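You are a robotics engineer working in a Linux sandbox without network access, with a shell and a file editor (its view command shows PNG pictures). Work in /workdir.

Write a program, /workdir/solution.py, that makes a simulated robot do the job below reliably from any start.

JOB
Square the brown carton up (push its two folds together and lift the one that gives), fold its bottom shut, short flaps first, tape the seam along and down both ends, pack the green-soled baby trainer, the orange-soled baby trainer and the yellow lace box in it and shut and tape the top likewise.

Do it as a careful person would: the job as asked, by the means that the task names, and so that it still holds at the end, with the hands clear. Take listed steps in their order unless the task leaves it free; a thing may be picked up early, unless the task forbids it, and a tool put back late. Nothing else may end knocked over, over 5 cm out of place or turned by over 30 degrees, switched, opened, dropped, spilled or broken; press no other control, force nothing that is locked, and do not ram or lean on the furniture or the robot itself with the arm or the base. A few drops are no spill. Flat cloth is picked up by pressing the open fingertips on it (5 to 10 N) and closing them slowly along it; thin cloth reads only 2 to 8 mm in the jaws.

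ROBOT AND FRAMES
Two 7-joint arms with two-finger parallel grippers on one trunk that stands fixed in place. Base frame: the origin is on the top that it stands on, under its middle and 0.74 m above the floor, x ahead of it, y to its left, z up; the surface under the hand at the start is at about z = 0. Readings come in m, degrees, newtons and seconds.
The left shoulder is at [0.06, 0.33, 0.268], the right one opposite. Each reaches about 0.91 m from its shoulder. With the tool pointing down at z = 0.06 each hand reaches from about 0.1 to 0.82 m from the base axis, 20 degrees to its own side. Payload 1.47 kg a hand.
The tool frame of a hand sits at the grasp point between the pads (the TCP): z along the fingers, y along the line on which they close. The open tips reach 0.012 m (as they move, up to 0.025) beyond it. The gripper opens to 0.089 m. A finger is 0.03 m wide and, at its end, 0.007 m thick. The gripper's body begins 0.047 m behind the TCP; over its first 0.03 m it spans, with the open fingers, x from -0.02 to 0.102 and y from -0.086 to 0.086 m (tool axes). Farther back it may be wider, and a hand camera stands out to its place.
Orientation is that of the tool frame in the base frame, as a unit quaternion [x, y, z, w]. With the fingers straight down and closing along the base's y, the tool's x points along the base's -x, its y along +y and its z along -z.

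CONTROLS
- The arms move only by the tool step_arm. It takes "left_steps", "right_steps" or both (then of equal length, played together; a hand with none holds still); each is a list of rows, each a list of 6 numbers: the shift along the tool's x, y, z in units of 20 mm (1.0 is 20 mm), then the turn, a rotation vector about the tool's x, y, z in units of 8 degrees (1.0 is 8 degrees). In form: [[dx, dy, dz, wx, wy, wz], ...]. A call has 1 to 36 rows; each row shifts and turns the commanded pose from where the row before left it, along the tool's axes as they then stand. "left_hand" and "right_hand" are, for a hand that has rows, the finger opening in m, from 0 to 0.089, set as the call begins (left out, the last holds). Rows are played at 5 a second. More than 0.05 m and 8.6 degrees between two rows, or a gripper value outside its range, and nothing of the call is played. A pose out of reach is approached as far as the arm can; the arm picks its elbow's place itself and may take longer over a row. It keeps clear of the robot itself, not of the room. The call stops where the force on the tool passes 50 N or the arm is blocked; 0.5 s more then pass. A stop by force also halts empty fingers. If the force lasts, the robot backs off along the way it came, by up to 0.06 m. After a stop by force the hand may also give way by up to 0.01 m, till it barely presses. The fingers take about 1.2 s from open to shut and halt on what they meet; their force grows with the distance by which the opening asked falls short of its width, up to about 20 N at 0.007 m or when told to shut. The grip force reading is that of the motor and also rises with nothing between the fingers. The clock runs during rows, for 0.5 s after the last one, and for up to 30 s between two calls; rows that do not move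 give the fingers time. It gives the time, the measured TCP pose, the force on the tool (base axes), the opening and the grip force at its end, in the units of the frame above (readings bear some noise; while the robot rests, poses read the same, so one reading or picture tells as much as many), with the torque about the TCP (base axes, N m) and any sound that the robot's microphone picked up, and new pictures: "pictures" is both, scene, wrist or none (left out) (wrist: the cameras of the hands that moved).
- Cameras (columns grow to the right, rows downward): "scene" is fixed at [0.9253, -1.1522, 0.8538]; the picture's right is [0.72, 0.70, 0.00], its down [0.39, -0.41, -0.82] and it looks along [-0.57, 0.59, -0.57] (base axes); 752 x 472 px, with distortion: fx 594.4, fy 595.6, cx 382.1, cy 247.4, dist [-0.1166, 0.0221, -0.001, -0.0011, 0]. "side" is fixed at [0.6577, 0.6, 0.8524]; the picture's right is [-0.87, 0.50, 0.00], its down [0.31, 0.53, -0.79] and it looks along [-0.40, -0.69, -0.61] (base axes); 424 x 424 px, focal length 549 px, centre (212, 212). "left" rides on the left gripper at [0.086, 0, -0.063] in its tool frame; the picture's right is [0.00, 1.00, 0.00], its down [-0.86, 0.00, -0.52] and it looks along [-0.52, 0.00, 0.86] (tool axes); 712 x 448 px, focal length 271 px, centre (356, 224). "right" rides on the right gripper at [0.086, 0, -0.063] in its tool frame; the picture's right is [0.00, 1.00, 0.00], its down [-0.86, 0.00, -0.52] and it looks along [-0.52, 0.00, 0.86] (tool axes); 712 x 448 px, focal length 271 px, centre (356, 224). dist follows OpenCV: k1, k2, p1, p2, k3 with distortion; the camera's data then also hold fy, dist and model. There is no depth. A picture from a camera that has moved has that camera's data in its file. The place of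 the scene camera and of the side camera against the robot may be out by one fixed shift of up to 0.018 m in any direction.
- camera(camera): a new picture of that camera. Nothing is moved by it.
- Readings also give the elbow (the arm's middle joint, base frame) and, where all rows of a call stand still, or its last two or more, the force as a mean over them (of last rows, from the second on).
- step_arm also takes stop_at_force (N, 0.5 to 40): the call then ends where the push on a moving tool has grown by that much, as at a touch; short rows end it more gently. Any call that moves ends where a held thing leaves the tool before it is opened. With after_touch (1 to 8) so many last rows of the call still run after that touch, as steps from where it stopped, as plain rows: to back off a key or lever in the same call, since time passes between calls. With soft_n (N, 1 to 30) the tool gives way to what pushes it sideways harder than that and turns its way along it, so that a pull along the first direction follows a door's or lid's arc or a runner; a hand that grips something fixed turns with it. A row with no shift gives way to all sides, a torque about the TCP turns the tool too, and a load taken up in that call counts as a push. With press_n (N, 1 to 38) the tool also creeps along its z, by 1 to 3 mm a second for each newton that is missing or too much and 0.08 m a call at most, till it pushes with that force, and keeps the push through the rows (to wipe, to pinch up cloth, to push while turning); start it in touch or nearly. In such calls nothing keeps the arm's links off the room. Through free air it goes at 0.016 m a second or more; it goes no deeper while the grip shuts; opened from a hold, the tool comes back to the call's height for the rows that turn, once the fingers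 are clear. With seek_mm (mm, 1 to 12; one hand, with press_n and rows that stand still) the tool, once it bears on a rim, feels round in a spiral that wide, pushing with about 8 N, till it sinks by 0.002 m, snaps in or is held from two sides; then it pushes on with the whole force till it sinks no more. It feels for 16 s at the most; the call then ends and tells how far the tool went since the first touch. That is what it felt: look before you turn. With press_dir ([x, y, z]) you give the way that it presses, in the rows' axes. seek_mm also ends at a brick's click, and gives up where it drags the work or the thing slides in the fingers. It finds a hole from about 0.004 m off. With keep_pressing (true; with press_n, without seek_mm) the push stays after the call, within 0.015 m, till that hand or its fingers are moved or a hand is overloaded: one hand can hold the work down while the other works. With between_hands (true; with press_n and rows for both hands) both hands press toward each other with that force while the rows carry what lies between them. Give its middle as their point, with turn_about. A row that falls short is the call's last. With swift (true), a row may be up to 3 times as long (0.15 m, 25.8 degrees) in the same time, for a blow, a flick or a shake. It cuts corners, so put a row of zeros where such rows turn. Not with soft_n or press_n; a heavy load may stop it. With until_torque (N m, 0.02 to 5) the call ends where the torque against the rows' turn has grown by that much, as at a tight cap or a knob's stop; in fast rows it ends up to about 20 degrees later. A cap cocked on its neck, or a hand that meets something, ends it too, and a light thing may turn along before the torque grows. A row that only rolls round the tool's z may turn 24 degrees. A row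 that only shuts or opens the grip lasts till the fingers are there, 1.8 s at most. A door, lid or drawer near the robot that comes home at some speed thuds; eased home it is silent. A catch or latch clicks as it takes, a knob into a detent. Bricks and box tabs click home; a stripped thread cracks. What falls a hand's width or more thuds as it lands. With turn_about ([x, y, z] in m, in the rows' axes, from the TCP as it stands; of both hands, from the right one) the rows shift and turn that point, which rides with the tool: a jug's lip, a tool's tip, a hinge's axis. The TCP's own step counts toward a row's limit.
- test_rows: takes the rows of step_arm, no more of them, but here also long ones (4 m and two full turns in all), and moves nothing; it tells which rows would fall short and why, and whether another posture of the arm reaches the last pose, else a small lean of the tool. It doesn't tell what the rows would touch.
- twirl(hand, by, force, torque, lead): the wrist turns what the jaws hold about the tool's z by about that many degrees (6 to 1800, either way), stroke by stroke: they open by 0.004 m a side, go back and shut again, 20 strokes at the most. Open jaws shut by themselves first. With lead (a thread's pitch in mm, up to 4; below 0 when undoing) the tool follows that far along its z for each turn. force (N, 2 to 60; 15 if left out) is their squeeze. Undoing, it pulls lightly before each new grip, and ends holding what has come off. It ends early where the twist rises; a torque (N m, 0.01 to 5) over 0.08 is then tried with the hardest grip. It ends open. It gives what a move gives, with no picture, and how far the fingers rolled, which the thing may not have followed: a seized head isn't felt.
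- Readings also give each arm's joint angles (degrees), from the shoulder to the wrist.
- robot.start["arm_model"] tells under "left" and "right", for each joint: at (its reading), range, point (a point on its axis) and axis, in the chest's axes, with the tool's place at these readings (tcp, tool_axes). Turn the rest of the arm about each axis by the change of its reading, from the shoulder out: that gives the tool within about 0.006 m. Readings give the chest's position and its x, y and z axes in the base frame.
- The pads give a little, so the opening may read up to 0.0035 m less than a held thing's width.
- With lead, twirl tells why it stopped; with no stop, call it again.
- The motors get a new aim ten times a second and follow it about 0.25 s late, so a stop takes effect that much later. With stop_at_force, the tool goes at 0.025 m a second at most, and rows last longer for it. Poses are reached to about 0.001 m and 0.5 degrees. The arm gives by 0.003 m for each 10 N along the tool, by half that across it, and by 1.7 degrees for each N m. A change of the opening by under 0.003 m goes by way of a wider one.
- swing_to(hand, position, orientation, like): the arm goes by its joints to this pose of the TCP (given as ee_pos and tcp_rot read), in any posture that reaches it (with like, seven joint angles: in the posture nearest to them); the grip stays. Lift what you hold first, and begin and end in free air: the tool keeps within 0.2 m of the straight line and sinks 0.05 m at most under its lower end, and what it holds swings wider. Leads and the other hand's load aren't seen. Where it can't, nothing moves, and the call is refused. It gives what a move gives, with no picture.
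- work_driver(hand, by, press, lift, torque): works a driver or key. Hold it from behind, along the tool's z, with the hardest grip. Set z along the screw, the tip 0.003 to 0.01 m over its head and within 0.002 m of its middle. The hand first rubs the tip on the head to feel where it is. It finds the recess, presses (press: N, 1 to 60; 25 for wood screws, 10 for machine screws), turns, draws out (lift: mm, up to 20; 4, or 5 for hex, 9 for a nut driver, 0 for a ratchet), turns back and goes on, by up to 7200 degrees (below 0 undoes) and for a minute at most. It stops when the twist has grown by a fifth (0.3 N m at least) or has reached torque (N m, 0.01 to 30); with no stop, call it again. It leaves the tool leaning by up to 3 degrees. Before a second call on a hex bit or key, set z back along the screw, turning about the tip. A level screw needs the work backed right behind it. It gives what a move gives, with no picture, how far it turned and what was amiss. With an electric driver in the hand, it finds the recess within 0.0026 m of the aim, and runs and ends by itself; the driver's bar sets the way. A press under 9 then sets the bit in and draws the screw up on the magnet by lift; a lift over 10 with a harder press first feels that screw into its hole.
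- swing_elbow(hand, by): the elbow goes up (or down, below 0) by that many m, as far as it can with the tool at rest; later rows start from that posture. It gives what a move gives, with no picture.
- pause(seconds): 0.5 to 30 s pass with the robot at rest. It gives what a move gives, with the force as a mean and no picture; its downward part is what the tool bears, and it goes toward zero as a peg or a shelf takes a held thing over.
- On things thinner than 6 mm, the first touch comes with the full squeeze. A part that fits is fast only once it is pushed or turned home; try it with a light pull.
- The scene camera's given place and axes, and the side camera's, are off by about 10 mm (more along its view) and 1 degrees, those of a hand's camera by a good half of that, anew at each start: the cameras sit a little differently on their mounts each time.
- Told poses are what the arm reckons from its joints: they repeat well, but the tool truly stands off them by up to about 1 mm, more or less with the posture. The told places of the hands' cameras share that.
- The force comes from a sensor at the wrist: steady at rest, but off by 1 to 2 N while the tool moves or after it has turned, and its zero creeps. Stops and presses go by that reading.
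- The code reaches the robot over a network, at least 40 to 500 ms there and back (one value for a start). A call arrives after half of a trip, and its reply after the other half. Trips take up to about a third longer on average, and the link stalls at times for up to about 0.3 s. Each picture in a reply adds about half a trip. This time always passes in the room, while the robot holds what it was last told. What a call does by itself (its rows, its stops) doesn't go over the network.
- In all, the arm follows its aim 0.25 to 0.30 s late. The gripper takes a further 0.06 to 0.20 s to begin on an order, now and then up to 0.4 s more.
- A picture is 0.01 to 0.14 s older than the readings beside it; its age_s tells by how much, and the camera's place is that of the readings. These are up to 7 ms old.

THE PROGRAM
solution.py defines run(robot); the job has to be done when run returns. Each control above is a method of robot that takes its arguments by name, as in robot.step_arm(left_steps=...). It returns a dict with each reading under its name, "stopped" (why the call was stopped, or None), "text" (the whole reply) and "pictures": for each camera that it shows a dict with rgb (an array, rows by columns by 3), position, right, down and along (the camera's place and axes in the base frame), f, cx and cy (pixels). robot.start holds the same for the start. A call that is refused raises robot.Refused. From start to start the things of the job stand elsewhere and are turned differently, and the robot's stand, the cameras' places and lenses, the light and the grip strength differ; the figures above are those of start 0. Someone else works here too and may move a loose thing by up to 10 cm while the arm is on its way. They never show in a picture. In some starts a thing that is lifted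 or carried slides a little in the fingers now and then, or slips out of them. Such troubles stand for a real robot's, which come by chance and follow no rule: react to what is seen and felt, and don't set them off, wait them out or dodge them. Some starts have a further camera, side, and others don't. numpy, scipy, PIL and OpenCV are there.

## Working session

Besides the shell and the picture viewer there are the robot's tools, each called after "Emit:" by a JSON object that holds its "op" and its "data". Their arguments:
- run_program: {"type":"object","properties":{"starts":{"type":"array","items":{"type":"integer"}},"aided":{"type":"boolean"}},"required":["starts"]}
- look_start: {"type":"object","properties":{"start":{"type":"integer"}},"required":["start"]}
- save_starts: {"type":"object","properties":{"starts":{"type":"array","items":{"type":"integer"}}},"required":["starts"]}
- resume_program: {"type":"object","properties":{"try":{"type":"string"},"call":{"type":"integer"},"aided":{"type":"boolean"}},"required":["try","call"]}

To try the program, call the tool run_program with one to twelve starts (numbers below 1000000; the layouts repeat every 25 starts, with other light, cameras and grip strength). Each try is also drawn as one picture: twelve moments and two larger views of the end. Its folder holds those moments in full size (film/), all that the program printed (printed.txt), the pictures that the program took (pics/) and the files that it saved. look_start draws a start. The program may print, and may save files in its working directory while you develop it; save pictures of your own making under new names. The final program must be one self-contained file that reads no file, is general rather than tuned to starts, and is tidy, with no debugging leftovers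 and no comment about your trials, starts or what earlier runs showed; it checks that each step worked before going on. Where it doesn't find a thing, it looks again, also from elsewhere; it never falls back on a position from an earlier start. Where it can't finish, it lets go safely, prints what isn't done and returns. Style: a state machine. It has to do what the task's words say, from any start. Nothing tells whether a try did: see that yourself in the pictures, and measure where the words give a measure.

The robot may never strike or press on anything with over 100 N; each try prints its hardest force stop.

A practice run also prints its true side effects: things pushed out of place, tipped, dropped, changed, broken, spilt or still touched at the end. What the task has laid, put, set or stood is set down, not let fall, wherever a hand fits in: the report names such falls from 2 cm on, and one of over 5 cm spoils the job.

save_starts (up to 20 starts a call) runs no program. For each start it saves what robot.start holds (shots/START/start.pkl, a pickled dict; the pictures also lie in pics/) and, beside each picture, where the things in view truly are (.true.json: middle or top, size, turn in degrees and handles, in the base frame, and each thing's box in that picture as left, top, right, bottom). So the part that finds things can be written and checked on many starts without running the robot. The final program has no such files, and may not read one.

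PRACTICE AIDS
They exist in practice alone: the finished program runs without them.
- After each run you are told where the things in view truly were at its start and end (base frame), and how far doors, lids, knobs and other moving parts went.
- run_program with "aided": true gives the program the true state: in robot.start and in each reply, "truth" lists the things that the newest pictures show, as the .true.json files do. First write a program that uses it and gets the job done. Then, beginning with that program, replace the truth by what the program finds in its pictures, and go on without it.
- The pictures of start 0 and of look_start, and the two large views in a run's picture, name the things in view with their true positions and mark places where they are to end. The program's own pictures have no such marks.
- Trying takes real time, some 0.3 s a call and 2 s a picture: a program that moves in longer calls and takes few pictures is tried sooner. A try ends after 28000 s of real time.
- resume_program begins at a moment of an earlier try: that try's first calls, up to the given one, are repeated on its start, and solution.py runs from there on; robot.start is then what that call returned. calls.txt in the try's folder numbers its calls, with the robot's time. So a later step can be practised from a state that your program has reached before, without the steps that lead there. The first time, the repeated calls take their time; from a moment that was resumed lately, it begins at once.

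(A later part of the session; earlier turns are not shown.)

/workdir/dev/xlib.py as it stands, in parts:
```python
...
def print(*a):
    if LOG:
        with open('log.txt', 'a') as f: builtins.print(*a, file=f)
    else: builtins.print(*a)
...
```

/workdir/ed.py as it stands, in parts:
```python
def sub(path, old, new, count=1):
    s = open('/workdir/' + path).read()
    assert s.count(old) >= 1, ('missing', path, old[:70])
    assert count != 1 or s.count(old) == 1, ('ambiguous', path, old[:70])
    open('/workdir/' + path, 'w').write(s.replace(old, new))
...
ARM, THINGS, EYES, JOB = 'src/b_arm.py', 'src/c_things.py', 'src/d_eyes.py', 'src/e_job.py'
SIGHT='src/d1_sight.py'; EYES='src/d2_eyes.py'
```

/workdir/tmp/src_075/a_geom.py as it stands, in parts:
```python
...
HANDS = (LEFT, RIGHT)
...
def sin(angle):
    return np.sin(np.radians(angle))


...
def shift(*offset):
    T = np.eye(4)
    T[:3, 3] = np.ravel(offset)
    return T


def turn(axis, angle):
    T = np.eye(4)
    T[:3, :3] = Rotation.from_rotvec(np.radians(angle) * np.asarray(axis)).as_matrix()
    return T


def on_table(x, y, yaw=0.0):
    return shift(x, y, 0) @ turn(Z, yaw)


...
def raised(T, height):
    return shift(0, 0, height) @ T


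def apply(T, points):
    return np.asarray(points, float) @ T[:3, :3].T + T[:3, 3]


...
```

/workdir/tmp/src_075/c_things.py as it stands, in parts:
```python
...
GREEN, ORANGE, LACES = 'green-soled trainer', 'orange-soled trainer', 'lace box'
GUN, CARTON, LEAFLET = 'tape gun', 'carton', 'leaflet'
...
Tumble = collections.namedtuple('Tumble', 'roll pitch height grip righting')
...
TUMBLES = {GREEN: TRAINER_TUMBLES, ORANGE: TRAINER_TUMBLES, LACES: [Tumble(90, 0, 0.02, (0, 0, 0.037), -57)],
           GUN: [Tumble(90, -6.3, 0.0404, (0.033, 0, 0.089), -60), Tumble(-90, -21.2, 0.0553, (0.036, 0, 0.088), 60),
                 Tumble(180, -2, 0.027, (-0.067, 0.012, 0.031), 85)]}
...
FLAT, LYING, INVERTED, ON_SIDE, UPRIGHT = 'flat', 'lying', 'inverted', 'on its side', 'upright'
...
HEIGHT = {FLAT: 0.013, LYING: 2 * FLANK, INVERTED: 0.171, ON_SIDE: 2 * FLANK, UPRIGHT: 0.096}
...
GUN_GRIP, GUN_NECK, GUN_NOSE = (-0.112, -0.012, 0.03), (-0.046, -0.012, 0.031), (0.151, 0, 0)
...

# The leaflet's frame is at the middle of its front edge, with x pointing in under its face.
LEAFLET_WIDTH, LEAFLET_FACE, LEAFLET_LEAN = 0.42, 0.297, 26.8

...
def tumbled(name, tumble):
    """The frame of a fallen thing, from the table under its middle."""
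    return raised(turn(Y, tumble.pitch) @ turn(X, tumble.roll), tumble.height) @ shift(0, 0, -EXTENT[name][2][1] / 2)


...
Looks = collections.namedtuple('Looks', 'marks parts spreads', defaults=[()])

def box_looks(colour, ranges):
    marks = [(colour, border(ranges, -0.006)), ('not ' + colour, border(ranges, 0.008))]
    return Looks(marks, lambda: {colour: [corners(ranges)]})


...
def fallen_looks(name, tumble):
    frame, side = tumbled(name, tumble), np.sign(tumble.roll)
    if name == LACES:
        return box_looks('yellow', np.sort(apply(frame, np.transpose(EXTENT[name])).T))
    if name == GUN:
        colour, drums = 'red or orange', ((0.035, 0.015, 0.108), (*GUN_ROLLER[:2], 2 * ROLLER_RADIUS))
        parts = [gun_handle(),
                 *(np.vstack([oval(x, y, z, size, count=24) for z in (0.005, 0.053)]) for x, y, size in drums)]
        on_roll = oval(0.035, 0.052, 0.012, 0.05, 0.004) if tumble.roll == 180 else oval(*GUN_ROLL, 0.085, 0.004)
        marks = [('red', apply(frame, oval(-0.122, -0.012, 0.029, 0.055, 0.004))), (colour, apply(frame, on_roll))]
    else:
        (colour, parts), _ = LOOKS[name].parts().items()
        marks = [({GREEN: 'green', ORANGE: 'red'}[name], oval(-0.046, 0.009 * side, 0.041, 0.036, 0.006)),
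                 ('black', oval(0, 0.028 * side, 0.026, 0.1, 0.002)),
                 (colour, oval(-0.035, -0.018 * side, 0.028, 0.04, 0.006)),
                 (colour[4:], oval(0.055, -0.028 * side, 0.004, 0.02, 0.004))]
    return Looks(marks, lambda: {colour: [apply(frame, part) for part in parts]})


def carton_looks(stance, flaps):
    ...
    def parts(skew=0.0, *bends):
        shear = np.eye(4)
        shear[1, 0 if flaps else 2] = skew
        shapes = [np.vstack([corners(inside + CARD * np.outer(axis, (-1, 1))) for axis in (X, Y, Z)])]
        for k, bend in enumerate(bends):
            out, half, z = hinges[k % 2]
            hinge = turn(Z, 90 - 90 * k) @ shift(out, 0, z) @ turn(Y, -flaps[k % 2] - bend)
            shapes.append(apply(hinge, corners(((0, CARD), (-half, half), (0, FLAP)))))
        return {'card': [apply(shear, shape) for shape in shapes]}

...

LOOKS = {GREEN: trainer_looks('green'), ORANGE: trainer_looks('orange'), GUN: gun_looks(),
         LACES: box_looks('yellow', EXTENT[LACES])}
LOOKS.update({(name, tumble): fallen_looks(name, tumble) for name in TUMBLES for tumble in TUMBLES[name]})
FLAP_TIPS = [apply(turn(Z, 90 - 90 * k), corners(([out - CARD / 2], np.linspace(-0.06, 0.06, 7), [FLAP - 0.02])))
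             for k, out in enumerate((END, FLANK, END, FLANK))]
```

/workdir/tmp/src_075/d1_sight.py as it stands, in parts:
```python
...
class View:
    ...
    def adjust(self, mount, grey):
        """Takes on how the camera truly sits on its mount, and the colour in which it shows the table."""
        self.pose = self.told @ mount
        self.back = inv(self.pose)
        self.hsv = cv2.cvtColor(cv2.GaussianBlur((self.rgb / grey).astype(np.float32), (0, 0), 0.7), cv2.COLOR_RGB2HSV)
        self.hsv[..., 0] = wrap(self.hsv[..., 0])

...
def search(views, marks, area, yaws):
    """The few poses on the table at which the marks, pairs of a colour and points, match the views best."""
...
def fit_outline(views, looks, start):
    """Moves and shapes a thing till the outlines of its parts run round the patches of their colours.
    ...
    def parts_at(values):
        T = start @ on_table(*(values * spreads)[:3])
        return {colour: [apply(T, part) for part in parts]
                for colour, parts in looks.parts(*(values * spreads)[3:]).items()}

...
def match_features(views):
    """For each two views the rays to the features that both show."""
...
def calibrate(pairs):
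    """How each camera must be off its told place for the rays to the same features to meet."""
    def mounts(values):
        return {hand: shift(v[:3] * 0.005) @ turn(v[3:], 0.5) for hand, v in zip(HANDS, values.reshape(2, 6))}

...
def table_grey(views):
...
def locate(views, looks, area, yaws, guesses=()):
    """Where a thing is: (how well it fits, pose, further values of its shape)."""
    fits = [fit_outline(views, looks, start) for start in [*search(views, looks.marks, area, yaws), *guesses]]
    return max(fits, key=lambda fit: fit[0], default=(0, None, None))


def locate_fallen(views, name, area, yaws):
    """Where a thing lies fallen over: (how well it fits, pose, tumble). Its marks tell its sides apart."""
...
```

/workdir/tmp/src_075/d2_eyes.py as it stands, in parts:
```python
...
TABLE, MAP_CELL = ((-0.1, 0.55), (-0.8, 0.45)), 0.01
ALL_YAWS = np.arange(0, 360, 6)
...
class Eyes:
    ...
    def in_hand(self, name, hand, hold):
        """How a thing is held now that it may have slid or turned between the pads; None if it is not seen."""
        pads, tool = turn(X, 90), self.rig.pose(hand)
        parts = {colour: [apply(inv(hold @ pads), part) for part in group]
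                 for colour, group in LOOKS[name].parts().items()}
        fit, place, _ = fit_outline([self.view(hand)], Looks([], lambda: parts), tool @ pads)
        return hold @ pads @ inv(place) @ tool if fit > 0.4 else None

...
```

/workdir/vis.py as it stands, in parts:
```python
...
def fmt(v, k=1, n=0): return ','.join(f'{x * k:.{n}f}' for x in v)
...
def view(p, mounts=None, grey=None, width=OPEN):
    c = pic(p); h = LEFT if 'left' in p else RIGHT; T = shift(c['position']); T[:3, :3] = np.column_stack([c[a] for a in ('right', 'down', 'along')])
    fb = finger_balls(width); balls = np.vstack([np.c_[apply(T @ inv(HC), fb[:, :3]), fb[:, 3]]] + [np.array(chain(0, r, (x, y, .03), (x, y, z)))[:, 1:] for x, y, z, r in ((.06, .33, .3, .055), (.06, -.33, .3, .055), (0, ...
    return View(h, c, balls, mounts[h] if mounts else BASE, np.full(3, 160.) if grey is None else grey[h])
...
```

View /workdir/tmp/m.png

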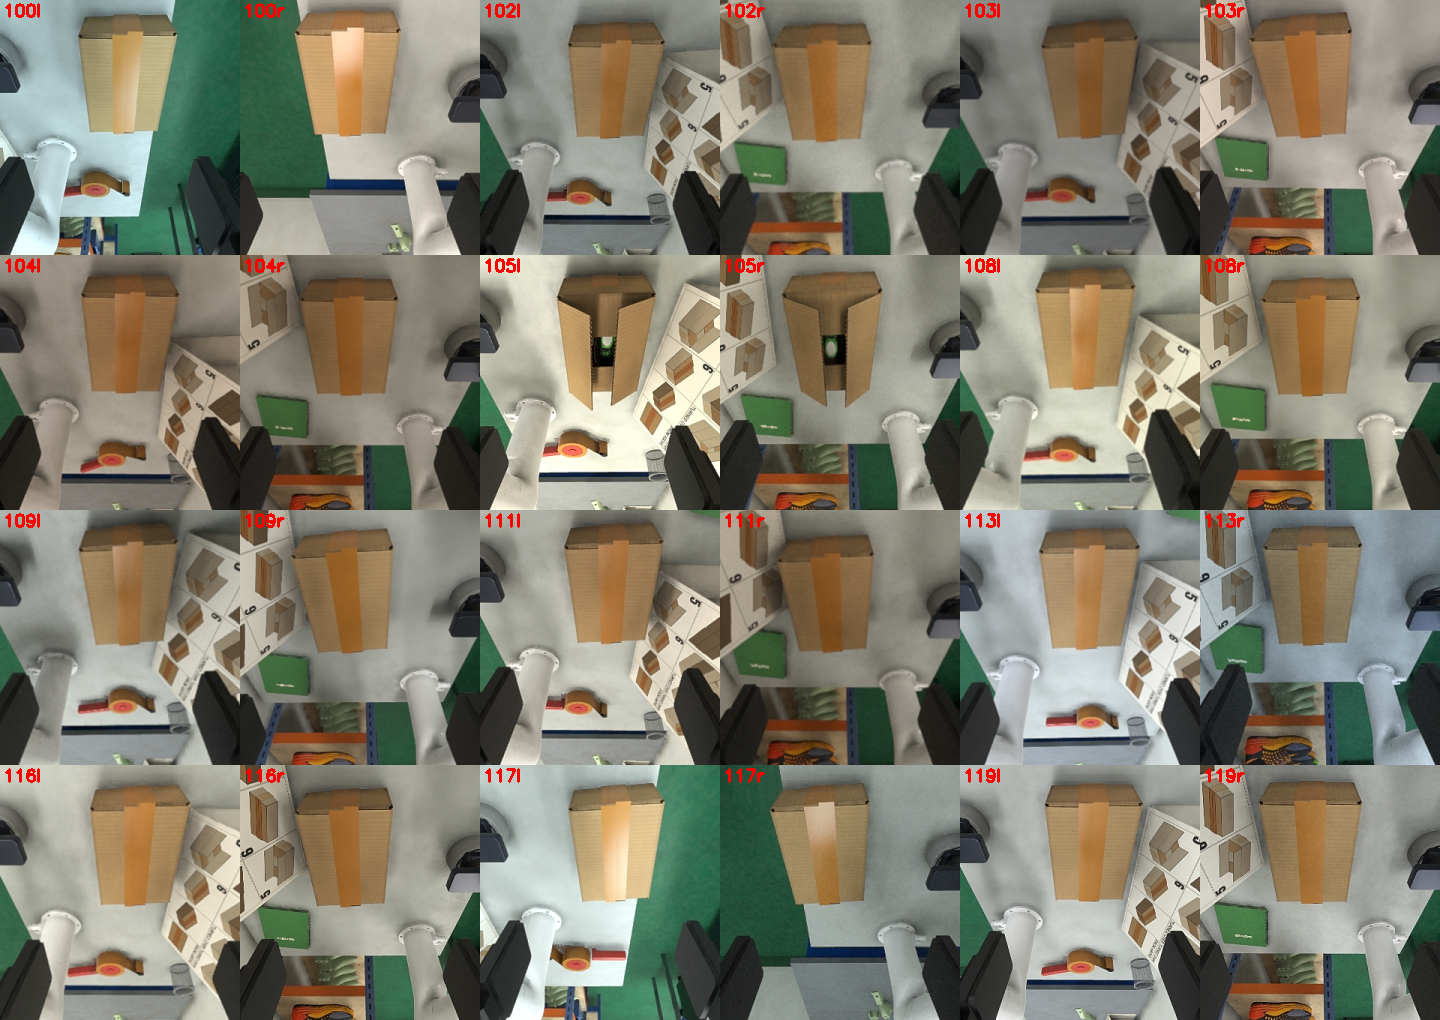

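```bash
cd /workdir && sed -n '13,$p' vis.py | cut -c1-260 | grep -n "^def " ; sed -n '/^def draw/,/^def /p;/^def seen/,/^def /p;/^def crop/,/^def /p' vis.py | cut -c1-300; grep -n camera runs/075_start105/calls.txt | awk '$2>1020 && $2<1200 {printf "%s ",$1}'; python3 - <<'EOF'
import glob,json
fs=sorted(glob.glob('/workdir/runs/075_start105/pics/*.json'),key=lambda f:int(f.split('/')[-1].split('_')[0]))
print([f.split('/')[-1][:-5] for f in fs[62:100]])
EOF
```

```text
2:def tplace(tr, name):
5:def pproj(c, P):
7:def fmt(v, k=1, n=0): return ','.join(f'{x * k:.{n}f}' for x in v)
8:def tile(ims, cols, out='/workdir/tmp/m.png', scale=1):
11:def ortho(c, T, xr, yr, res):
15:def view(p, mounts=None, grey=None, width=OPEN):
19:def grey_of(views):
23:def err(T, R): E = inv(R) @ T; return f'{fmt(E[:2, 3], 1000, 1)} {yaw_of(E):.1f}'
24:def draw(v, parts, colour):
28:def survey_of(s):
32:def calib(run):
36:def seen(f):
42:def crop(im, v, T, w=300, h=220):
def draw(v, parts, colour):
    im = v.rgb.copy(); im[~v.clear] //= 2; e = v.edge_distance(colour); im[np.abs(e) < .5] = (0, 0, 255)
    for u in v.pixels(v.outline(parts) @ np.vstack(parts)): cv2.circle(im, tuple(int(round(k)) for k in u), 1, (0, 255, 255), -1)
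    return im
def survey_of(s):
def seen(f):
    """views and record of one see_*.pkl"""
    m = pickle.load(open(f, 'rb')); fs = [p for p in sorted(glob.glob(os.path.dirname(f) + '/pics/*t.png'), key=lambda p: (len(os.path.basename(p).split('_')[0]), p)) if '/000_' not in p]; vs = []
    for r in m['views']:
        v = View(r['hand'], pic(fs[r['n'] - 1]), np.zeros((0, 4)), m['mounts'][r['hand']], m['greys'][r['hand']]); v.clear = np.unpackbits(r['clear']).reshape(v.clear.shape) > 0; vs.append(v)
    return vs, m
def crop(im, v, T, w=300, h=220):
def crop(im, v, T, w=300, h=220):
    u = v.pixels(T[:3, 3] + .03 * Z); return cv2.getRectSubPix(im, (w, h), (float(u[0]), float(u[1])))
493:493 494:494 529:529 530:530 533:533 534:534 548:548 549:549 555:555 559:559 564:564 565:565 568:568 570:570 572:572 574:574 577:577 579:579 581:581 583:583 ['426_left', '427_right', '433_left', '435_left', '437_left', '451_left', '461_left', '462_right', '469_left', '471_left', '473_left', '486_left', '499_left', '500_right', '506_left', '508_left', '510_left', '523_left', '527_left', '528_right', '544_left', '545_right', '548_left', '549_right', '585_left', '586_right', '589_left', '590_right', '605_left', '606_right', '612_right', '616_right', '621_left', '622_right', '626_left', '628_left', '630_left', '632_left']
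```

```bash
cd /workdir && sed -n '/^def view/,/^def grey_of/p' vis.py | cut -c1-300; python3 - <<'EOF'
from ed import *
sub(THINGS,'''LOOKS = {GREEN:''','''def swayed(prop, pitch=0.0, roll=0.0, rise=0.0):
    return raised(prop @ turn(Y, pitch) @ turn(X, roll), rise)


def propped_looks(looks, prop):
    """The looks of a thing that rests on something, about as prop tips and raises it."""
    marks = [(colour, apply(prop, points)) for colour, points in looks.marks]
    return Looks(marks, lambda *sway: placed(looks.parts(), swayed(prop, *sway)), (12, 12, 0.03))


LOOKS = {GREEN:''')
sub(THINGS,'''def box_looks(''','''def placed(parts, T):
    return {colour: [apply(T, part) for part in group] for colour, group in parts.items()}


def box_looks(''')
sub(THINGS,'''FLAP_TIPS =''','''LOOKS[GUN, GUN_LEVEL] = LOOKS[GUN]
FLAP_TIPS =''')
sub(THINGS,'''
# The leaflet's frame''','''
# A gun that has fallen may also lean on something or lie on the carton, with any side up.
GUN_LEVEL = Tumble(0, 0, 0.029, GUN_NECK, 0)
GUN_PROPS = ([raised(turn(Y, pitch), 0.15 * abs(sin(pitch))) for pitch in (-35, -15, 15, 35, 55)]
             + [shift(0, 0, HEIGHT[stance]) for stance in (INVERTED, UPRIGHT)])

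# The leaflet's frame''')
sub(THINGS,'''return Looks(marks, lambda: {colour: [apply(frame, part) for part in parts]})''','''return Looks(marks, lambda: placed({colour: parts}, frame))''')
sub(THINGS,'''return {'card': [apply(shear, shape) for shape in shapes]}''','''return placed({'card': shapes}, shear)''')
sub(SIGHT,'''        T = start @ on_table(*(values * spreads)[:3])
        return {colour: [apply(T, part) for part in parts]
                for colour, parts in looks.parts(*(values * spreads)[3:]).items()}''','''        return placed(looks.parts(*(values * spreads)[3:]), start @ on_table(*(values * spreads)[:3]))''')
sub(EYES,'''        parts = {colour: [apply(inv(hold @ pads), part) for part in group]
                 for colour, group in LOOKS[name].parts().items()}''','''        parts = placed(LOOKS[name].parts(), inv(hold @ pads))''')
EOF
python3 - <<'EOF'
from vis import *
fs=sorted(glob.glob('runs/075_start105/pics/*t.png'),key=lambda f:int(f.split('/')[-1].split('_')[0]))
fs=[f for f in fs if int(f.split('/')[-1].split('_')[0])>=621][:10]; print([f.split('/')[-1] for f in fs])
views=[view(f) for f in fs]; mounts=calibrate(match_features(views))
greys={h:table_grey([v for v in views if v.hand==h]) for h in HANDS}
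for v in views: v.adjust(mounts[v.hand],greys[v.hand])
print('flat',locate(views,LOOKS[GUN],TABLE,ALL_YAWS)[0], locate_fallen(views,GUN,TABLE,ALL_YAWS)[::2])
t=time.time()
for tumble,(k,prop) in itertools.product((GUN_LEVEL,*TUMBLES[GUN]),enumerate(GUN_PROPS)):
    looks=propped_looks(LOOKS[GUN,tumble],prop)
    for start in search(views,looks.marks,TABLE,ALL_YAWS)[:1]:
        fit,place,sway=fit_outline(views,looks,start); T=place@swayed(prop,*sway)@tumbled(GUN,tumble)
        print(tumble.roll,k,f'{fit:.2f}',fmt(apply(T,(0,0,.029)),1000),fmt(Rotation.from_matrix(T[:3,:3]).as_euler('ZYX',degrees=True)))
print(time.time()-t)
EOF
```

```text
def view(p, mounts=None, grey=None, width=OPEN):
    c = pic(p); h = LEFT if 'left' in p else RIGHT; T = shift(c['position']); T[:3, :3] = np.column_stack([c[a] for a in ('right', 'down', 'along')])
    fb = finger_balls(width); balls = np.vstack([np.c_[apply(T @ inv(HC), fb[:, :3]), fb[:, 3]]] + [np.array(chain(0, r, (x, y, .03), (x, y, z)))[:, 1:] for x, y, z, r in ((.06, .33, .3, .055), (.06, -.33, .3, .055), (0, 0, .7, .018))])
    return View(h, c, balls, mounts[h] if mounts else BASE, np.full(3, 160.) if grey is None else grey[h])
def grey_of(views):
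['621_left.png', '622_right.png', '626_left.png', '628_left.png', '630_left.png', '632_left.png', '635_right.png', '637_right.png', '639_right.png', '641_right.png']
flat 0.32532751091703055 (np.float64(0.3908496732026144), Tumble(roll=90, pitch=-6.3, height=0.0404, grip=(0.033, 0, 0.089), righting=-60))
0 1 0.89 214,-241,60 -104,22,-20
0 2 0.89 214,-241,60 -104,22,-20
90 0 0.42 197,-279,16 69,-46,104
90 1 0.36 226,-294,-0 105,-42,46
90 2 0.43 209,-245,41 -99,36,88
90 3 0.42 209,-245,41 -99,36,88
90 6 0.29 229,-97,61 84,-28,87
-90 0 0.32 188,-315,11 60,-31,-74
-90 1 0.32 216,-318,4 91,-46,-65
-90 2 0.69 214,-243,59 -104,22,-18
-90 3 0.69 214,-243,59 -104,22,-18
-90 6 0.00 195,-254,36 68,-12,-96
180 0 0.28 180,-297,1 53,-31,-86
180 1 0.51 191,-298,34 60,-18,-161
180 2 0.40 222,-247,44 -88,33,134
180 3 0.39 222,-245,46 -89,33,134
10.588391304016113
```

```bash
cd /workdir && cmp solution.py tmp/solution_075.py && echo same && diff -r src tmp/src_075 | head -200; wc -l src/*.py
```

```text
same
diff -r src/c_things.py tmp/src_075/c_things.py
44,48d43
< # A gun that has fallen may also lean on something or lie on the carton, with any side up.
< GUN_LEVEL = Tumble(0, 0, 0.029, GUN_NECK, 0)
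< GUN_PROPS = ([raised(turn(Y, pitch), 0.15 * abs(sin(pitch))) for pitch in (-35, -15, 15, 35, 55)]
<              + [shift(0, 0, HEIGHT[stance]) for stance in (INVERTED, UPRIGHT)])
< 
99,102d93
< def placed(parts, T):
<     return {colour: [apply(T, part) for part in group] for colour, group in parts.items()}
< 
< 
145c136
<     return Looks(marks, lambda: placed({colour: parts}, frame))
---
>     return Looks(marks, lambda: {colour: [apply(frame, part) for part in parts]})
164c155
<         return placed({'card': shapes}, shear)
---
>         return {'card': [apply(shear, shape) for shape in shapes]}
172,181d162
< def swayed(prop, pitch=0.0, roll=0.0, rise=0.0):
<     return raised(prop @ turn(Y, pitch) @ turn(X, roll), rise)
< 
< 
< def propped_looks(looks, prop):
<     """The looks of a thing that rests on something, about as prop tips and raises it."""
<     marks = [(colour, apply(prop, points)) for colour, points in looks.marks]
<     return Looks(marks, lambda *sway: placed(looks.parts(), swayed(prop, *sway)), (12, 12, 0.03))
< 
< 
185d165
< LOOKS[GUN, GUN_LEVEL] = LOOKS[GUN]
diff -r src/d1_sight.py tmp/src_075/d1_sight.py
128c128,130
<         return placed(looks.parts(*(values * spreads)[3:]), start @ on_table(*(values * spreads)[:3]))
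---
>         T = start @ on_table(*(values * spreads)[:3])
>         return {colour: [apply(T, part) for part in parts]
>                 for colour, parts in looks.parts(*(values * spreads)[3:]).items()}
diff -r src/d2_eyes.py tmp/src_075/d2_eyes.py
162c162,163
<         parts = placed(LOOKS[name].parts(), inv(hold @ pads))
---
>         parts = {colour: [apply(inv(hold @ pads), part) for part in group]
>                  for colour, group in LOOKS[name].parts().items()}
   129 src/a_geom.py
   484 src/b_arm.py
   187 src/c_things.py
   242 src/d1_sight.py
   217 src/d2_eyes.py
   977 src/e_job.py
  2236 total
```

```bash
cd /workdir && cat src/c_things.py
```

```text
# ---------------------------------------------------------------- the things

GREEN, ORANGE, LACES = 'green-soled trainer', 'orange-soled trainer', 'lace box'
GUN, CARTON, LEAFLET = 'tape gun', 'carton', 'leaflet'
GOODS = (LACES, ORANGE, GREEN)

# A thing's frame lies on the table under it. A trainer's x points to its toe, the gun's to its nose.
EXTENT = {GREEN: ((-0.074, 0.074), (-0.0265, 0.0265), (0, 0.058)),
          ORANGE: ((-0.074, 0.074), (-0.0265, 0.0265), (0, 0.058)),
          LACES: ((-0.045, 0.045), (-0.02, 0.02), (0, 0.026)),
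          GUN: ((-0.153, 0.153), (-0.056, 0.069), (0, 0.058))}

# How a thing may lie once it has fallen over: its roll and pitch, the height of its middle, where a hand
# takes it, and by how much that hand has to roll it on for it to settle on its next side.
Tumble = collections.namedtuple('Tumble', 'roll pitch height grip righting')
TRAINER_TUMBLES = [Tumble(109 * side, 0, 0.019, (-0.022, -0.0055 * side, 0.035), -76 * side) for side in (1, -1)]
TUMBLES = {GREEN: TRAINER_TUMBLES, ORANGE: TRAINER_TUMBLES, LACES: [Tumble(90, 0, 0.02, (0, 0, 0.037), -57)],
           GUN: [Tumble(90, -6.3, 0.0404, (0.033, 0, 0.089), -60), Tumble(-90, -21.2, 0.0553, (0.036, 0, 0.088), 60),
                 Tumble(180, -2, 0.027, (-0.067, 0.012, 0.031), 85)]}

# The carton's y runs along its seams. While it lies, its frame is under the long wall that is
# lowest, its top flaps point along x, and the fold that gives is toward -y.
LENGTH, WIDTH, WALL, FLAP, CARD = 0.22, 0.15, 0.092, 0.075, 0.004
TUBE = WALL + 2 * FLAP
END, FLANK = LENGTH / 2 + CARD, WIDTH / 2 + CARD

# The stances that the carton goes through, with its reach along x and its height in each.
FLAT, LYING, INVERTED, ON_SIDE, UPRIGHT = 'flat', 'lying', 'inverted', 'on its side', 'upright'
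REACH = {FLAT: TUBE / 2, LYING: TUBE / 2, INVERTED: FLANK, ON_SIDE: 0.0855, UPRIGHT: FLANK}
HEIGHT = {FLAT: 0.013, LYING: 2 * FLANK, INVERTED: 0.171, ON_SIDE: 2 * FLANK, UPRIGHT: 0.096}
SHEET = ((-TUBE / 2, TUBE / 2), (-LENGTH / 2 - WIDTH, LENGTH / 2), (0, HEIGHT[FLAT]))

GUN_GRIP, GUN_NECK, GUN_NOSE = (-0.112, -0.012, 0.03), (-0.046, -0.012, 0.031), (0.151, 0, 0)
GUN_ROLL, GUN_ROLLER, ROLLER_RADIUS = (0.035, 0.015, 0.029), (0.139, -0.044, 0.029), 0.012
GUN_BALLS = np.array([(0.139, -0.044, z, 0.013) for z in (0.01, 0.029, 0.048)]
                     + [(0.105, -0.015, z, 0.018) for z in (0.012, 0.044)]
                     + [(0.035 + 0.032 * cos(a), 0.015 + 0.032 * sin(a), z, 0.024)
                        for a in range(0, 360, 45) for z in (0.016, 0.042)]
                     + [(x, -0.012, 0.029, 0.02) for x in (-0.035, -0.07, -0.105, -0.14)]
                     + [(-0.015, y, 0.008, 0.015) for y in (-0.012, 0.01)])

# A gun that has fallen may also lean on something or lie on the carton, with any side up.
GUN_LEVEL = Tumble(0, 0, 0.029, GUN_NECK, 0)
GUN_PROPS = ([raised(turn(Y, pitch), 0.15 * abs(sin(pitch))) for pitch in (-35, -15, 15, 35, 55)]
             + [shift(0, 0, HEIGHT[stance]) for stance in (INVERTED, UPRIGHT)])

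# The leaflet's frame is at the middle of its front edge, with x pointing in under its face.
LEAFLET_WIDTH, LEAFLET_FACE, LEAFLET_LEAN = 0.42, 0.297, 26.8


def corners(ranges):
    return np.array(list(itertools.product(*ranges)), float)


def tumbled(name, tumble):
    """The frame of a fallen thing, from the table under its middle."""
    return raised(turn(Y, tumble.pitch) @ turn(X, tumble.roll), tumble.height) @ shift(0, 0, -EXTENT[name][2][1] / 2)


def footprint(name, pose, margin=0.0):
    """Points spread over the patch of table that a thing covers."""
    along, across, _ = np.add(EXTENT[name], (-margin, margin))
    return apply(pose, corners((np.linspace(*along, 9), np.linspace(*across, 4), [0.01])))


def blocks_of(name, pose):
    if name == LEAFLET:
        across = -LEAFLET_WIDTH / 2, LEAFLET_WIDTH / 2
        return [Block(pose @ turn(Y, LEAFLET_LEAN), (0, 0.06), across, (0, LEAFLET_FACE)),
                Block(pose, (0.01, 0.2), across, (0, 0.01))]
    return [Block(pose, *EXTENT[name])]


def carton_blocks(pose, stance):
    if stance == FLAT:
        return [Block(pose, *SHEET)]
    flaps = 0.06 if stance in (INVERTED, UPRIGHT) else 0
    return [Block(pose, (-REACH[stance], REACH[stance]), (-END, END), (0, HEIGHT[stance] + flaps))]


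def oval(x, y, z, length, width=None, count=12):
    angles = np.linspace(0, 360, count, endpoint=False)
    return np.c_[x + length / 2 * cos(angles), y + (width or length) / 2 * sin(angles), np.full(count, z)]


def border(ranges, out):
    """Points round the top of a box, this far outside it."""
    along, across = (np.linspace(low - out, high + out, 5) for low, high in ranges[:2])
    return np.array([(x, y, ranges[2][1]) for x in along for y in across if x in along[::4] or y in across[::4]])


# A thing is found by its marks, and then measured by the outlines of its parts, which are listed by colour.
# The parts may depend on further values, each within about its spread of 0.
Looks = collections.namedtuple('Looks', 'marks parts spreads', defaults=[()])


def placed(parts, T):
    return {colour: [apply(T, part) for part in group] for colour, group in parts.items()}


def box_looks(colour, ranges):
    marks = [(colour, border(ranges, -0.006)), ('not ' + colour, border(ranges, 0.008))]
    return Looks(marks, lambda: {colour: [corners(ranges)]})


def trainer_looks(colour):
    marks = [('pale', oval(-0.042, 0, 0.057, 0.02, 0.008)), (colour, oval(-0.043, 0, 0.057, 0.044, 0.028)),
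             (colour, oval(-0.004, 0, 0.052, 0.03, 0.01)), ('black', oval(0.042, 0, 0.035, 0.02, 0.012))]
    heel = np.vstack([oval(-0.04, 0, 0.003, 0.068, 0.047), oval(-0.042, 0, 0.03, 0.06, 0.042),
                      oval(-0.044, 0, 0.057, 0.05, 0.03)])
    front = np.vstack([oval(0.014, 0, 0.004, 0.11, 0.054), oval(0.02, 0, 0.02, 0.108, 0.052),
                       oval(-0.01, 0, 0.05, 0.04, 0.02)])
    lining = oval(-0.042, 0, 0.0578, 0.036, 0.019, 24)
    return Looks(marks, lambda: {'not grey or buff': [heel, front], 'pale': [lining]})


def gun_looks():
    marks = [('red', oval(0.035, 0.015, 0.056, 0.056)), ('orange', oval(0.035, 0.015, 0.054, 0.093)),
             ('red', oval(-0.09, -0.012, 0.04, 0.11, 0.008))]
    return Looks(marks, lambda: {'red': [oval(0.035, 0.015, 0.055, 0.073, count=24), gun_handle()]})


def gun_handle():
    return np.array([(x, -0.012 + y, 0.029 + z) for x in (-0.152, -0.026) for y, z, _ in oval(0, 0, 0, 0.024, 0.036)])


def fallen_looks(name, tumble):
    frame, side = tumbled(name, tumble), np.sign(tumble.roll)
    if name == LACES:
        return box_looks('yellow', np.sort(apply(frame, np.transpose(EXTENT[name])).T))
    if name == GUN:
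        colour, drums = 'red or orange', ((0.035, 0.015, 0.108), (*GUN_ROLLER[:2], 2 * ROLLER_RADIUS))
        parts = [gun_handle(),
                 *(np.vstack([oval(x, y, z, size, count=24) for z in (0.005, 0.053)]) for x, y, size in drums)]
        on_roll = oval(0.035, 0.052, 0.012, 0.05, 0.004) if tumble.roll == 180 else oval(*GUN_ROLL, 0.085, 0.004)
        marks = [('red', apply(frame, oval(-0.122, -0.012, 0.029, 0.055, 0.004))), (colour, apply(frame, on_roll))]
    else:
        (colour, parts), _ = LOOKS[name].parts().items()
        marks = [({GREEN: 'green', ORANGE: 'red'}[name], oval(-0.046, 0.009 * side, 0.041, 0.036, 0.006)),
                 ('black', oval(0, 0.028 * side, 0.026, 0.1, 0.002)),
                 (colour, oval(-0.035, -0.018 * side, 0.028, 0.04, 0.006)),
                 (colour[4:], oval(0.055, -0.028 * side, 0.004, 0.02, 0.004))]
    return Looks(marks, lambda: placed({colour: parts}, frame))


def carton_looks(stance, flaps):
    """Once the carton is squared, its shape has a skew and, while it stands, a change of angle for each upper flap."""
    if stance == FLAT:
        return box_looks('card', SHEET)
    reach, height = REACH[stance], HEIGHT[stance]
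    inside = np.add(((-reach, reach), (-END, END), (0, height)), (CARD, -CARD))
    hinges = (LENGTH / 2, WIDTH / 2 - CARD, height - 2 * CARD), (WIDTH / 2, LENGTH / 2, height - CARD)

    def parts(skew=0.0, *bends):
        shear = np.eye(4)
        shear[1, 0 if flaps else 2] = skew
        shapes = [np.vstack([corners(inside + CARD * np.outer(axis, (-1, 1))) for axis in (X, Y, Z)])]
        for k, bend in enumerate(bends):
            out, half, z = hinges[k % 2]
            hinge = turn(Z, 90 - 90 * k) @ shift(out, 0, z) @ turn(Y, -flaps[k % 2] - bend)
            shapes.append(apply(hinge, corners(((0, CARD), (-half, half), (0, FLAP)))))
        return placed({'card': shapes}, shear)

    marks = [('card', border(((-reach, reach), (-END, END), (0, z)), -0.007)) for z in (0.007, height - 0.007)]
    if flaps and not flaps[1]:
        marks.append(('card', corners(((-WIDTH / 2, WIDTH / 2), (-0.1, 0, 0.1), [height + FLAP - 0.02]))))
    return Looks(marks, parts, (0.05, 8, 8, 8, 8) if flaps else (0.05,))


def swayed(prop, pitch=0.0, roll=0.0, rise=0.0):
    return raised(prop @ turn(Y, pitch) @ turn(X, roll), rise)


def propped_looks(looks, prop):
    """The looks of a thing that rests on something, about as prop tips and raises it."""
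    marks = [(colour, apply(prop, points)) for colour, points in looks.marks]
    return Looks(marks, lambda *sway: placed(looks.parts(), swayed(prop, *sway)), (12, 12, 0.03))


LOOKS = {GREEN: trainer_looks('green'), ORANGE: trainer_looks('orange'), GUN: gun_looks(),
         LACES: box_looks('yellow', EXTENT[LACES])}
LOOKS.update({(name, tumble): fallen_looks(name, tumble) for name in TUMBLES for tumble in TUMBLES[name]})
LOOKS[GUN, GUN_LEVEL] = LOOKS[GUN]
FLAP_TIPS = [apply(turn(Z, 90 - 90 * k), corners(([out - CARD / 2], np.linspace(-0.06, 0.06, 7), [FLAP - 0.02])))
             for k, out in enumerate((END, FLANK, END, FLANK))]
```

```bash
cd /workdir && cat src/d1_sight.py
```

```text
# ---------------------------------------------------------------- pictures

# Ranges of hue, saturation and brightness, once the bare table is made a grey of brightness 1.
COLOURS = {'card': ((14, 46), (0.23, 1), (0.12, 9)), 'yellow': ((41, 64), (0.36, 1), (0.35, 9)),
           'red': ((-18, 14), (0.36, 1), (0.25, 9)), 'orange': ((10, 38), (0.48, 1), (0.25, 9)),
           'green': ((70, 165), (0.22, 1), (0.25, 9)), 'black': ((-180, 180), (0, 0.4), (0, 0.5)),
           'pale': ((-180, 180), (0, 0.25), (0.6, 9)), 'grey': ((-180, 180), (0, 0.2), (0.48, 1.32)),
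           'buff': ((20, 46), (0.2, 0.5), (0.4, 1.6))}
PLAIN_GREY = np.full(3, 160.0)
SPHERE = np.array([p / norm(p) for p in corners([(-1, 0, 1)] * 3) if p.any()])


class View:
    """One picture from a hand's camera, sorted into colours."""

    def __init__(self, hand, picture, balls, mount, grey):
        self.hand, self.rgb, self.focal = hand, picture['rgb'], picture['f']
        self.centre = np.array([picture['cx'], picture['cy']]) - 0.5
        self.told = shift(picture['position'])
        self.told[:3, :3] = np.column_stack([picture[axis] for axis in ('right', 'down', 'along')])
        self.adjust(mount, grey)
        hidden = np.zeros(self.rgb.shape[:2], np.uint8)
        for points in balls[:, None, :3] + (balls[:, 3, None, None] + 0.006) * SPHERE:
            if apply(self.back, points)[:, 2].min() > 0.01:
                cv2.fillConvexPoly(hidden, cv2.convexHull(self.pixels(points).astype(np.int32)), 1)
        self.clear, self.screens = hidden == 0, []

    def adjust(self, mount, grey):
        """Takes on how the camera truly sits on its mount, and the colour in which it shows the table."""
        self.pose = self.told @ mount
        self.back = inv(self.pose)
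        self.hsv = cv2.cvtColor(cv2.GaussianBlur((self.rgb / grey).astype(np.float32), (0, 0), 0.7), cv2.COLOR_RGB2HSV)
        self.hsv[..., 0] = wrap(self.hsv[..., 0])

    def pixels(self, points):
        seen = apply(self.back, points)
        return self.centre + self.focal * seen[..., :2] / np.maximum(seen[..., 2:], 1e-3)

    def rays(self, pixels):
        rays = np.c_[(pixels - self.centre) / self.focal, np.ones(len(pixels))]
        return rays / norm(rays, axis=1, keepdims=True)

    def read(self, image, points):
        return map_coordinates(image, self.pixels(points).T[::-1], np.float64, order=1).T

    def sees(self, points):
        unscreened = [~block.hides(self.pose[:3, 3], points) for block in self.screens]
        return np.all([self.read(self.clear, points) > 0.99, *unscreened], axis=0)

    def mask(self, colour):
        if colour.startswith('not '):
            return ~self.mask(colour[4:])
        ranges = [np.array(COLOURS[shade], float).T for shade in colour.split(' or ')]
        return np.any([cv2.inRange(self.hsv, low, high) for low, high in ranges], axis=0)

    def edge_distance(self, colour):
        """For each pixel how far it lies outside the patches of a colour; below 0 inside.

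        What a patch encloses belongs to it, unless it is pale as the table is.
        """
        patches = cv2.morphologyEx((self.mask(colour) & self.clear).astype(np.uint8), cv2.MORPH_CLOSE, np.ones((3, 3)))
        mode = cv2.RETR_LIST if colour == 'pale' else cv2.RETR_EXTERNAL
        outlines = cv2.findContours(patches, mode, cv2.CHAIN_APPROX_SIMPLE)[0]
        filled = cv2.drawContours(0 * patches, [c for c in outlines if cv2.contourArea(c) > 40], -1, 1, -1)
        outside, inside = (cv2.distanceTransform(m, cv2.DIST_L2, cv2.DIST_MASK_PRECISE)
                           for m in (1 - filled, filled | ~self.clear))
        return cv2.GaussianBlur(np.clip(outside - inside + filled - 0.5, -50, 50), (0, 0), 1)

    def outline(self, parts):
        """Points along the visible outline of some convex parts, as weights on the parts' corners."""
        points = np.vstack(parts)
        pixels, unit = self.pixels(points).astype(np.float32), np.eye(len(points))
        indices = np.split(np.arange(len(points)), np.cumsum([len(part) for part in parts])[:-1])
        rings = [k[cv2.convexHull(pixels[k], returnPoints=False).ravel()] for k in indices]
        weights = []
        for ring in rings:
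            others = [pixels[other] for other in rings if other is not ring]
            for i, j in zip(ring, np.roll(ring, 1)):
                count = int(np.clip(norm(pixels[i] - pixels[j]) / 5, 1, 40))
                for share in (np.arange(count) + 0.5) / count:
                    weight = share * unit[i] + (1 - share) * unit[j]
                    if all(cv2.pointPolygonTest(other, weight @ pixels, True) < 0.5 for other in others):
                        weights.append(weight)
        weights = np.reshape(weights, (-1, len(points)))
        return weights[self.sees(weights @ points)]


def share_of(views, colour, points):
    """For each point the share of the views seeing it that show the colour there; NaN if none sees it."""
    seen = np.array([view.sees(points) for view in views])
    shown = np.array([view.read(view.mask(colour), points) for view in views])
    return (shown * seen).sum(0) / np.where(seen.any(0), seen.sum(0), np.nan)


def search(views, marks, area, yaws):
    """The few poses on the table at which the marks, pairs of a colour and points, match the views best."""
    cell = 0.005
    margin = int(max(norm(points[:, :2], axis=1).max() for _, points in marks) / cell) + 2
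    xs, ys = (np.arange(low - margin * cell, high + margin * cell, cell) for low, high in area)
    size = len(xs) - 2 * margin, len(ys) - 2 * margin
    scores = np.ones((len(yaws), *size))
    for colour, points in marks:
        shares = share_of(views, colour, np.stack(np.meshgrid(xs, ys, points[:, 2].mean(), indexing='ij'), -1)[:, :, 0])
        shares = cv2.GaussianBlur(np.nan_to_num(shares, nan=0.8 if colour.startswith('not') else 0.2), (0, 0), 0.7)
        for k, yaw in enumerate(yaws):
            offsets = np.round(apply(turn(Z, yaw), points)[:, :2] / cell).astype(int) + margin
            scores[k] *= np.mean([shares[i:i + size[0], j:j + size[1]] for i, j in offsets], 0)
    scores **= 1 / len(marks)
    found, least = [], max(0.45, 0.88 * scores.max())
    while scores.max() > least and len(found) < 4:
        k, i, j = np.unravel_index(scores.argmax(), scores.shape)
        found.append(on_table(xs[i + margin], ys[j + margin], yaws[k]))
        scores[:, max(i - 15, 0):i + 16, max(j - 15, 0):j + 16] = 0
    return found


def fit_outline(views, looks, start):
    """Moves and shapes a thing till the outlines of its parts run round the patches of their colours.

    Returns the share of the outlines that does, the thing's pose and the further values of its shape.
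    """
    spreads = np.array([0.02, 0.02, 10, *looks.spreads])
    edges = {(view, colour): view.edge_distance(colour) for view in views for colour in looks.parts()}

    def parts_at(values):
        return placed(looks.parts(*(values * spreads)[3:]), start @ on_table(*(values * spreads)[:3]))

    def misses(values, outlines):
        parts = parts_at(values)
        return np.concatenate([view.read(edge, outlines[view, colour] @ np.vstack(parts[colour]))
                               for (view, colour), edge in edges.items()])

    values = np.zeros(len(spreads))
    for tolerance in (6, 3, 1.5, 1):
        outlines = {(view, colour): view.outline(parts_at(values)[colour]) for view, colour in edges}
        values = least_squares(lambda values: np.r_[misses(values, outlines), values], values, loss='cauchy',
                               f_scale=tolerance, xtol=1e-3, max_nfev=25).x
    left, values = misses(values, outlines), values * spreads
    fit = np.count_nonzero(np.abs(left) < 3) / max(len(left), 20) if norm(values[:2]) < 0.12 else 0
    return fit, start @ on_table(*values[:3]), values[3:]


def crossing(view_a, rays_a, view_b, rays_b, mounts):
    """Where pairs of rays from two views meet, by how many pixels they miss, and the sine of their angle."""
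    A, B = view_a.told @ mounts[view_a.hand], view_b.told @ mounts[view_b.hand]
    a, b, base = rays_a @ A[:3, :3].T, rays_b @ B[:3, :3].T, B[:3, 3] - A[:3, 3]
    normal = np.cross(a, b)
    sine = norm(normal, axis=1) + 1e-9
    depth = (np.cross(base, b) * normal).sum(1) / sine ** 2
    return A[:3, 3] + depth[:, None] * a, view_a.focal * (normal @ base) / sine / np.clip(depth, 0.01, 0.6), sine


def match_features(views):
    """For each two views the rays to the features that both show."""
    sift, found = cv2.SIFT_create(contrastThreshold=0.015), []
    for view in views:
        keys, descriptors = sift.detectAndCompute(view.rgb, view.clear.astype(np.uint8))
        if len(keys) > 2:
            found.append((view, view.rays(np.array([key.pt for key in keys]) - 0.25), descriptors))
    pairs = []
    for (view_a, rays_a, seen_a), (view_b, rays_b, seen_b) in itertools.combinations(found, 2):
        matches = [m for m, n in cv2.BFMatcher().knnMatch(seen_a, seen_b, 2) if m.distance < 0.8 * n.distance]
        a, b = rays_a[[m.queryIdx for m in matches]], rays_b[[m.trainIdx for m in matches]]
        _, miss, sine = crossing(view_a, a, view_b, b, dict.fromkeys(HANDS, BASE))
        good = (np.abs(miss) < 14) & (sine > 0.12)
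        pairs.append((view_a, a[good], view_b, b[good]))
    return pairs


def calibrate(pairs):
    """How each camera must be off its told place for the rays to the same features to meet."""
    def mounts(values):
        return {hand: shift(v[:3] * 0.005) @ turn(v[3:], 0.5) for hand, v in zip(HANDS, values.reshape(2, 6))}

    values = np.zeros(12)
    for tolerance in (3, 1, 0.5):
        values = least_squares(lambda v: np.concatenate([crossing(*pair, mounts(v))[1] for pair in pairs] + [0.3 * v]),
                               values, loss='cauchy', f_scale=tolerance, xtol=1e-3).x
    return mounts(values)


def table_grey(views):
    pixels = np.vstack([cv2.blur(view.rgb, (5, 5))[view.clear][::7] for view in views]) + 1.0
    grey = PLAIN_GREY
    for tint in (1.4, 1.12, 1.08):
        ratios = pixels / grey
        grey = np.median(pixels[(ratios.max(1) < tint * ratios.min(1)) & (ratios.min(1) > 0.55)], axis=0)
    return grey


def find_leaflet(pairs, mounts):
    """The leaflet's pose, from the features that lie in a plane leaning as its face does; None if too few do."""
    crossings = [crossing(*pair, mounts) for pair in pairs]
    points = np.vstack([p[(np.abs(miss) < 1) & (sine > 0.2)] for p, miss, sine in crossings])
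    points = points[Block(BASE, (-0.5, 0.65), (-0.9, 0.45), (0.065, 0.28)).distance(points) < 0]
    face, heading = points[:0], 0
    for yaw in range(0, 360, 2):
        depths = points @ (turn(Z, yaw) @ turn(Y, LEAFLET_LEAN))[:3, 0]
        for in_plane in np.abs(depths - depths[::5, None]) < 0.005:
            if in_plane.sum() > len(face):
                face, heading = points[in_plane], yaw
    if len(face) < 25:
        return None
    x, y, z = apply(turn(Z, -heading), face).T
    slope, offset = np.polyfit(y, x - z * sin(LEAFLET_LEAN) / cos(LEAFLET_LEAN), 1)
    middles = np.arange(y.min(), y.max(), 0.002)
    covered = (np.abs(y - middles[:, None]) < LEAFLET_WIDTH / 2).sum(1)
    middle = middles[covered >= covered.max() - 1].mean()
    return turn(Z, heading) @ on_table(offset + slope * middle, middle, -np.degrees(slope))


def locate(views, looks, area, yaws, guesses=()):
    """Where a thing is: (how well it fits, pose, further values of its shape)."""
    fits = [fit_outline(views, looks, start) for start in [*search(views, looks.marks, area, yaws), *guesses]]
    return max(fits, key=lambda fit: fit[0], default=(0, None, None))


def locate_fallen(views, name, area, yaws):
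    """Where a thing lies fallen over: (how well it fits, pose, tumble). Its marks tell its sides apart."""
    def likelihood(option):
        fit, place, tumble = option
        shares = [np.nan_to_num(share_of(views, colour, apply(place, points))).mean()
                  for colour, points in LOOKS[name, tumble].marks]
        return fit * np.prod(shares)

    starts = [start for tumble in TUMBLES[name] for start in search(views, LOOKS[name, tumble].marks, area, yaws)]
    options = [(*fit_outline(views, LOOKS[name, tumble], start)[:2], tumble)
               for tumble in TUMBLES[name] for start in starts]
    return max(options, key=likelihood, default=(0, None, None))


def facing_sheet(views, sheet):
    """The flat carton's outline is the same either way round, but the slots between its upper flaps are not."""
    def slot_brightness(T):
        lines = [apply(T, corners(((-0.11, -0.09, -0.07, 0.07, 0.09, 0.11), [LENGTH / 2 - WIDTH + off], [0.01])))
                 for off in np.arange(-0.008, 0.009, 0.001)]
        return min(np.concatenate([view.read(view.hsv[..., 2], line)[view.sees(line)] for view in views] + [[1]]).mean()
                   for line in lines)

    return min(sheet, sheet @ on_table(0, -WIDTH, 180), key=slot_brightness)
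```

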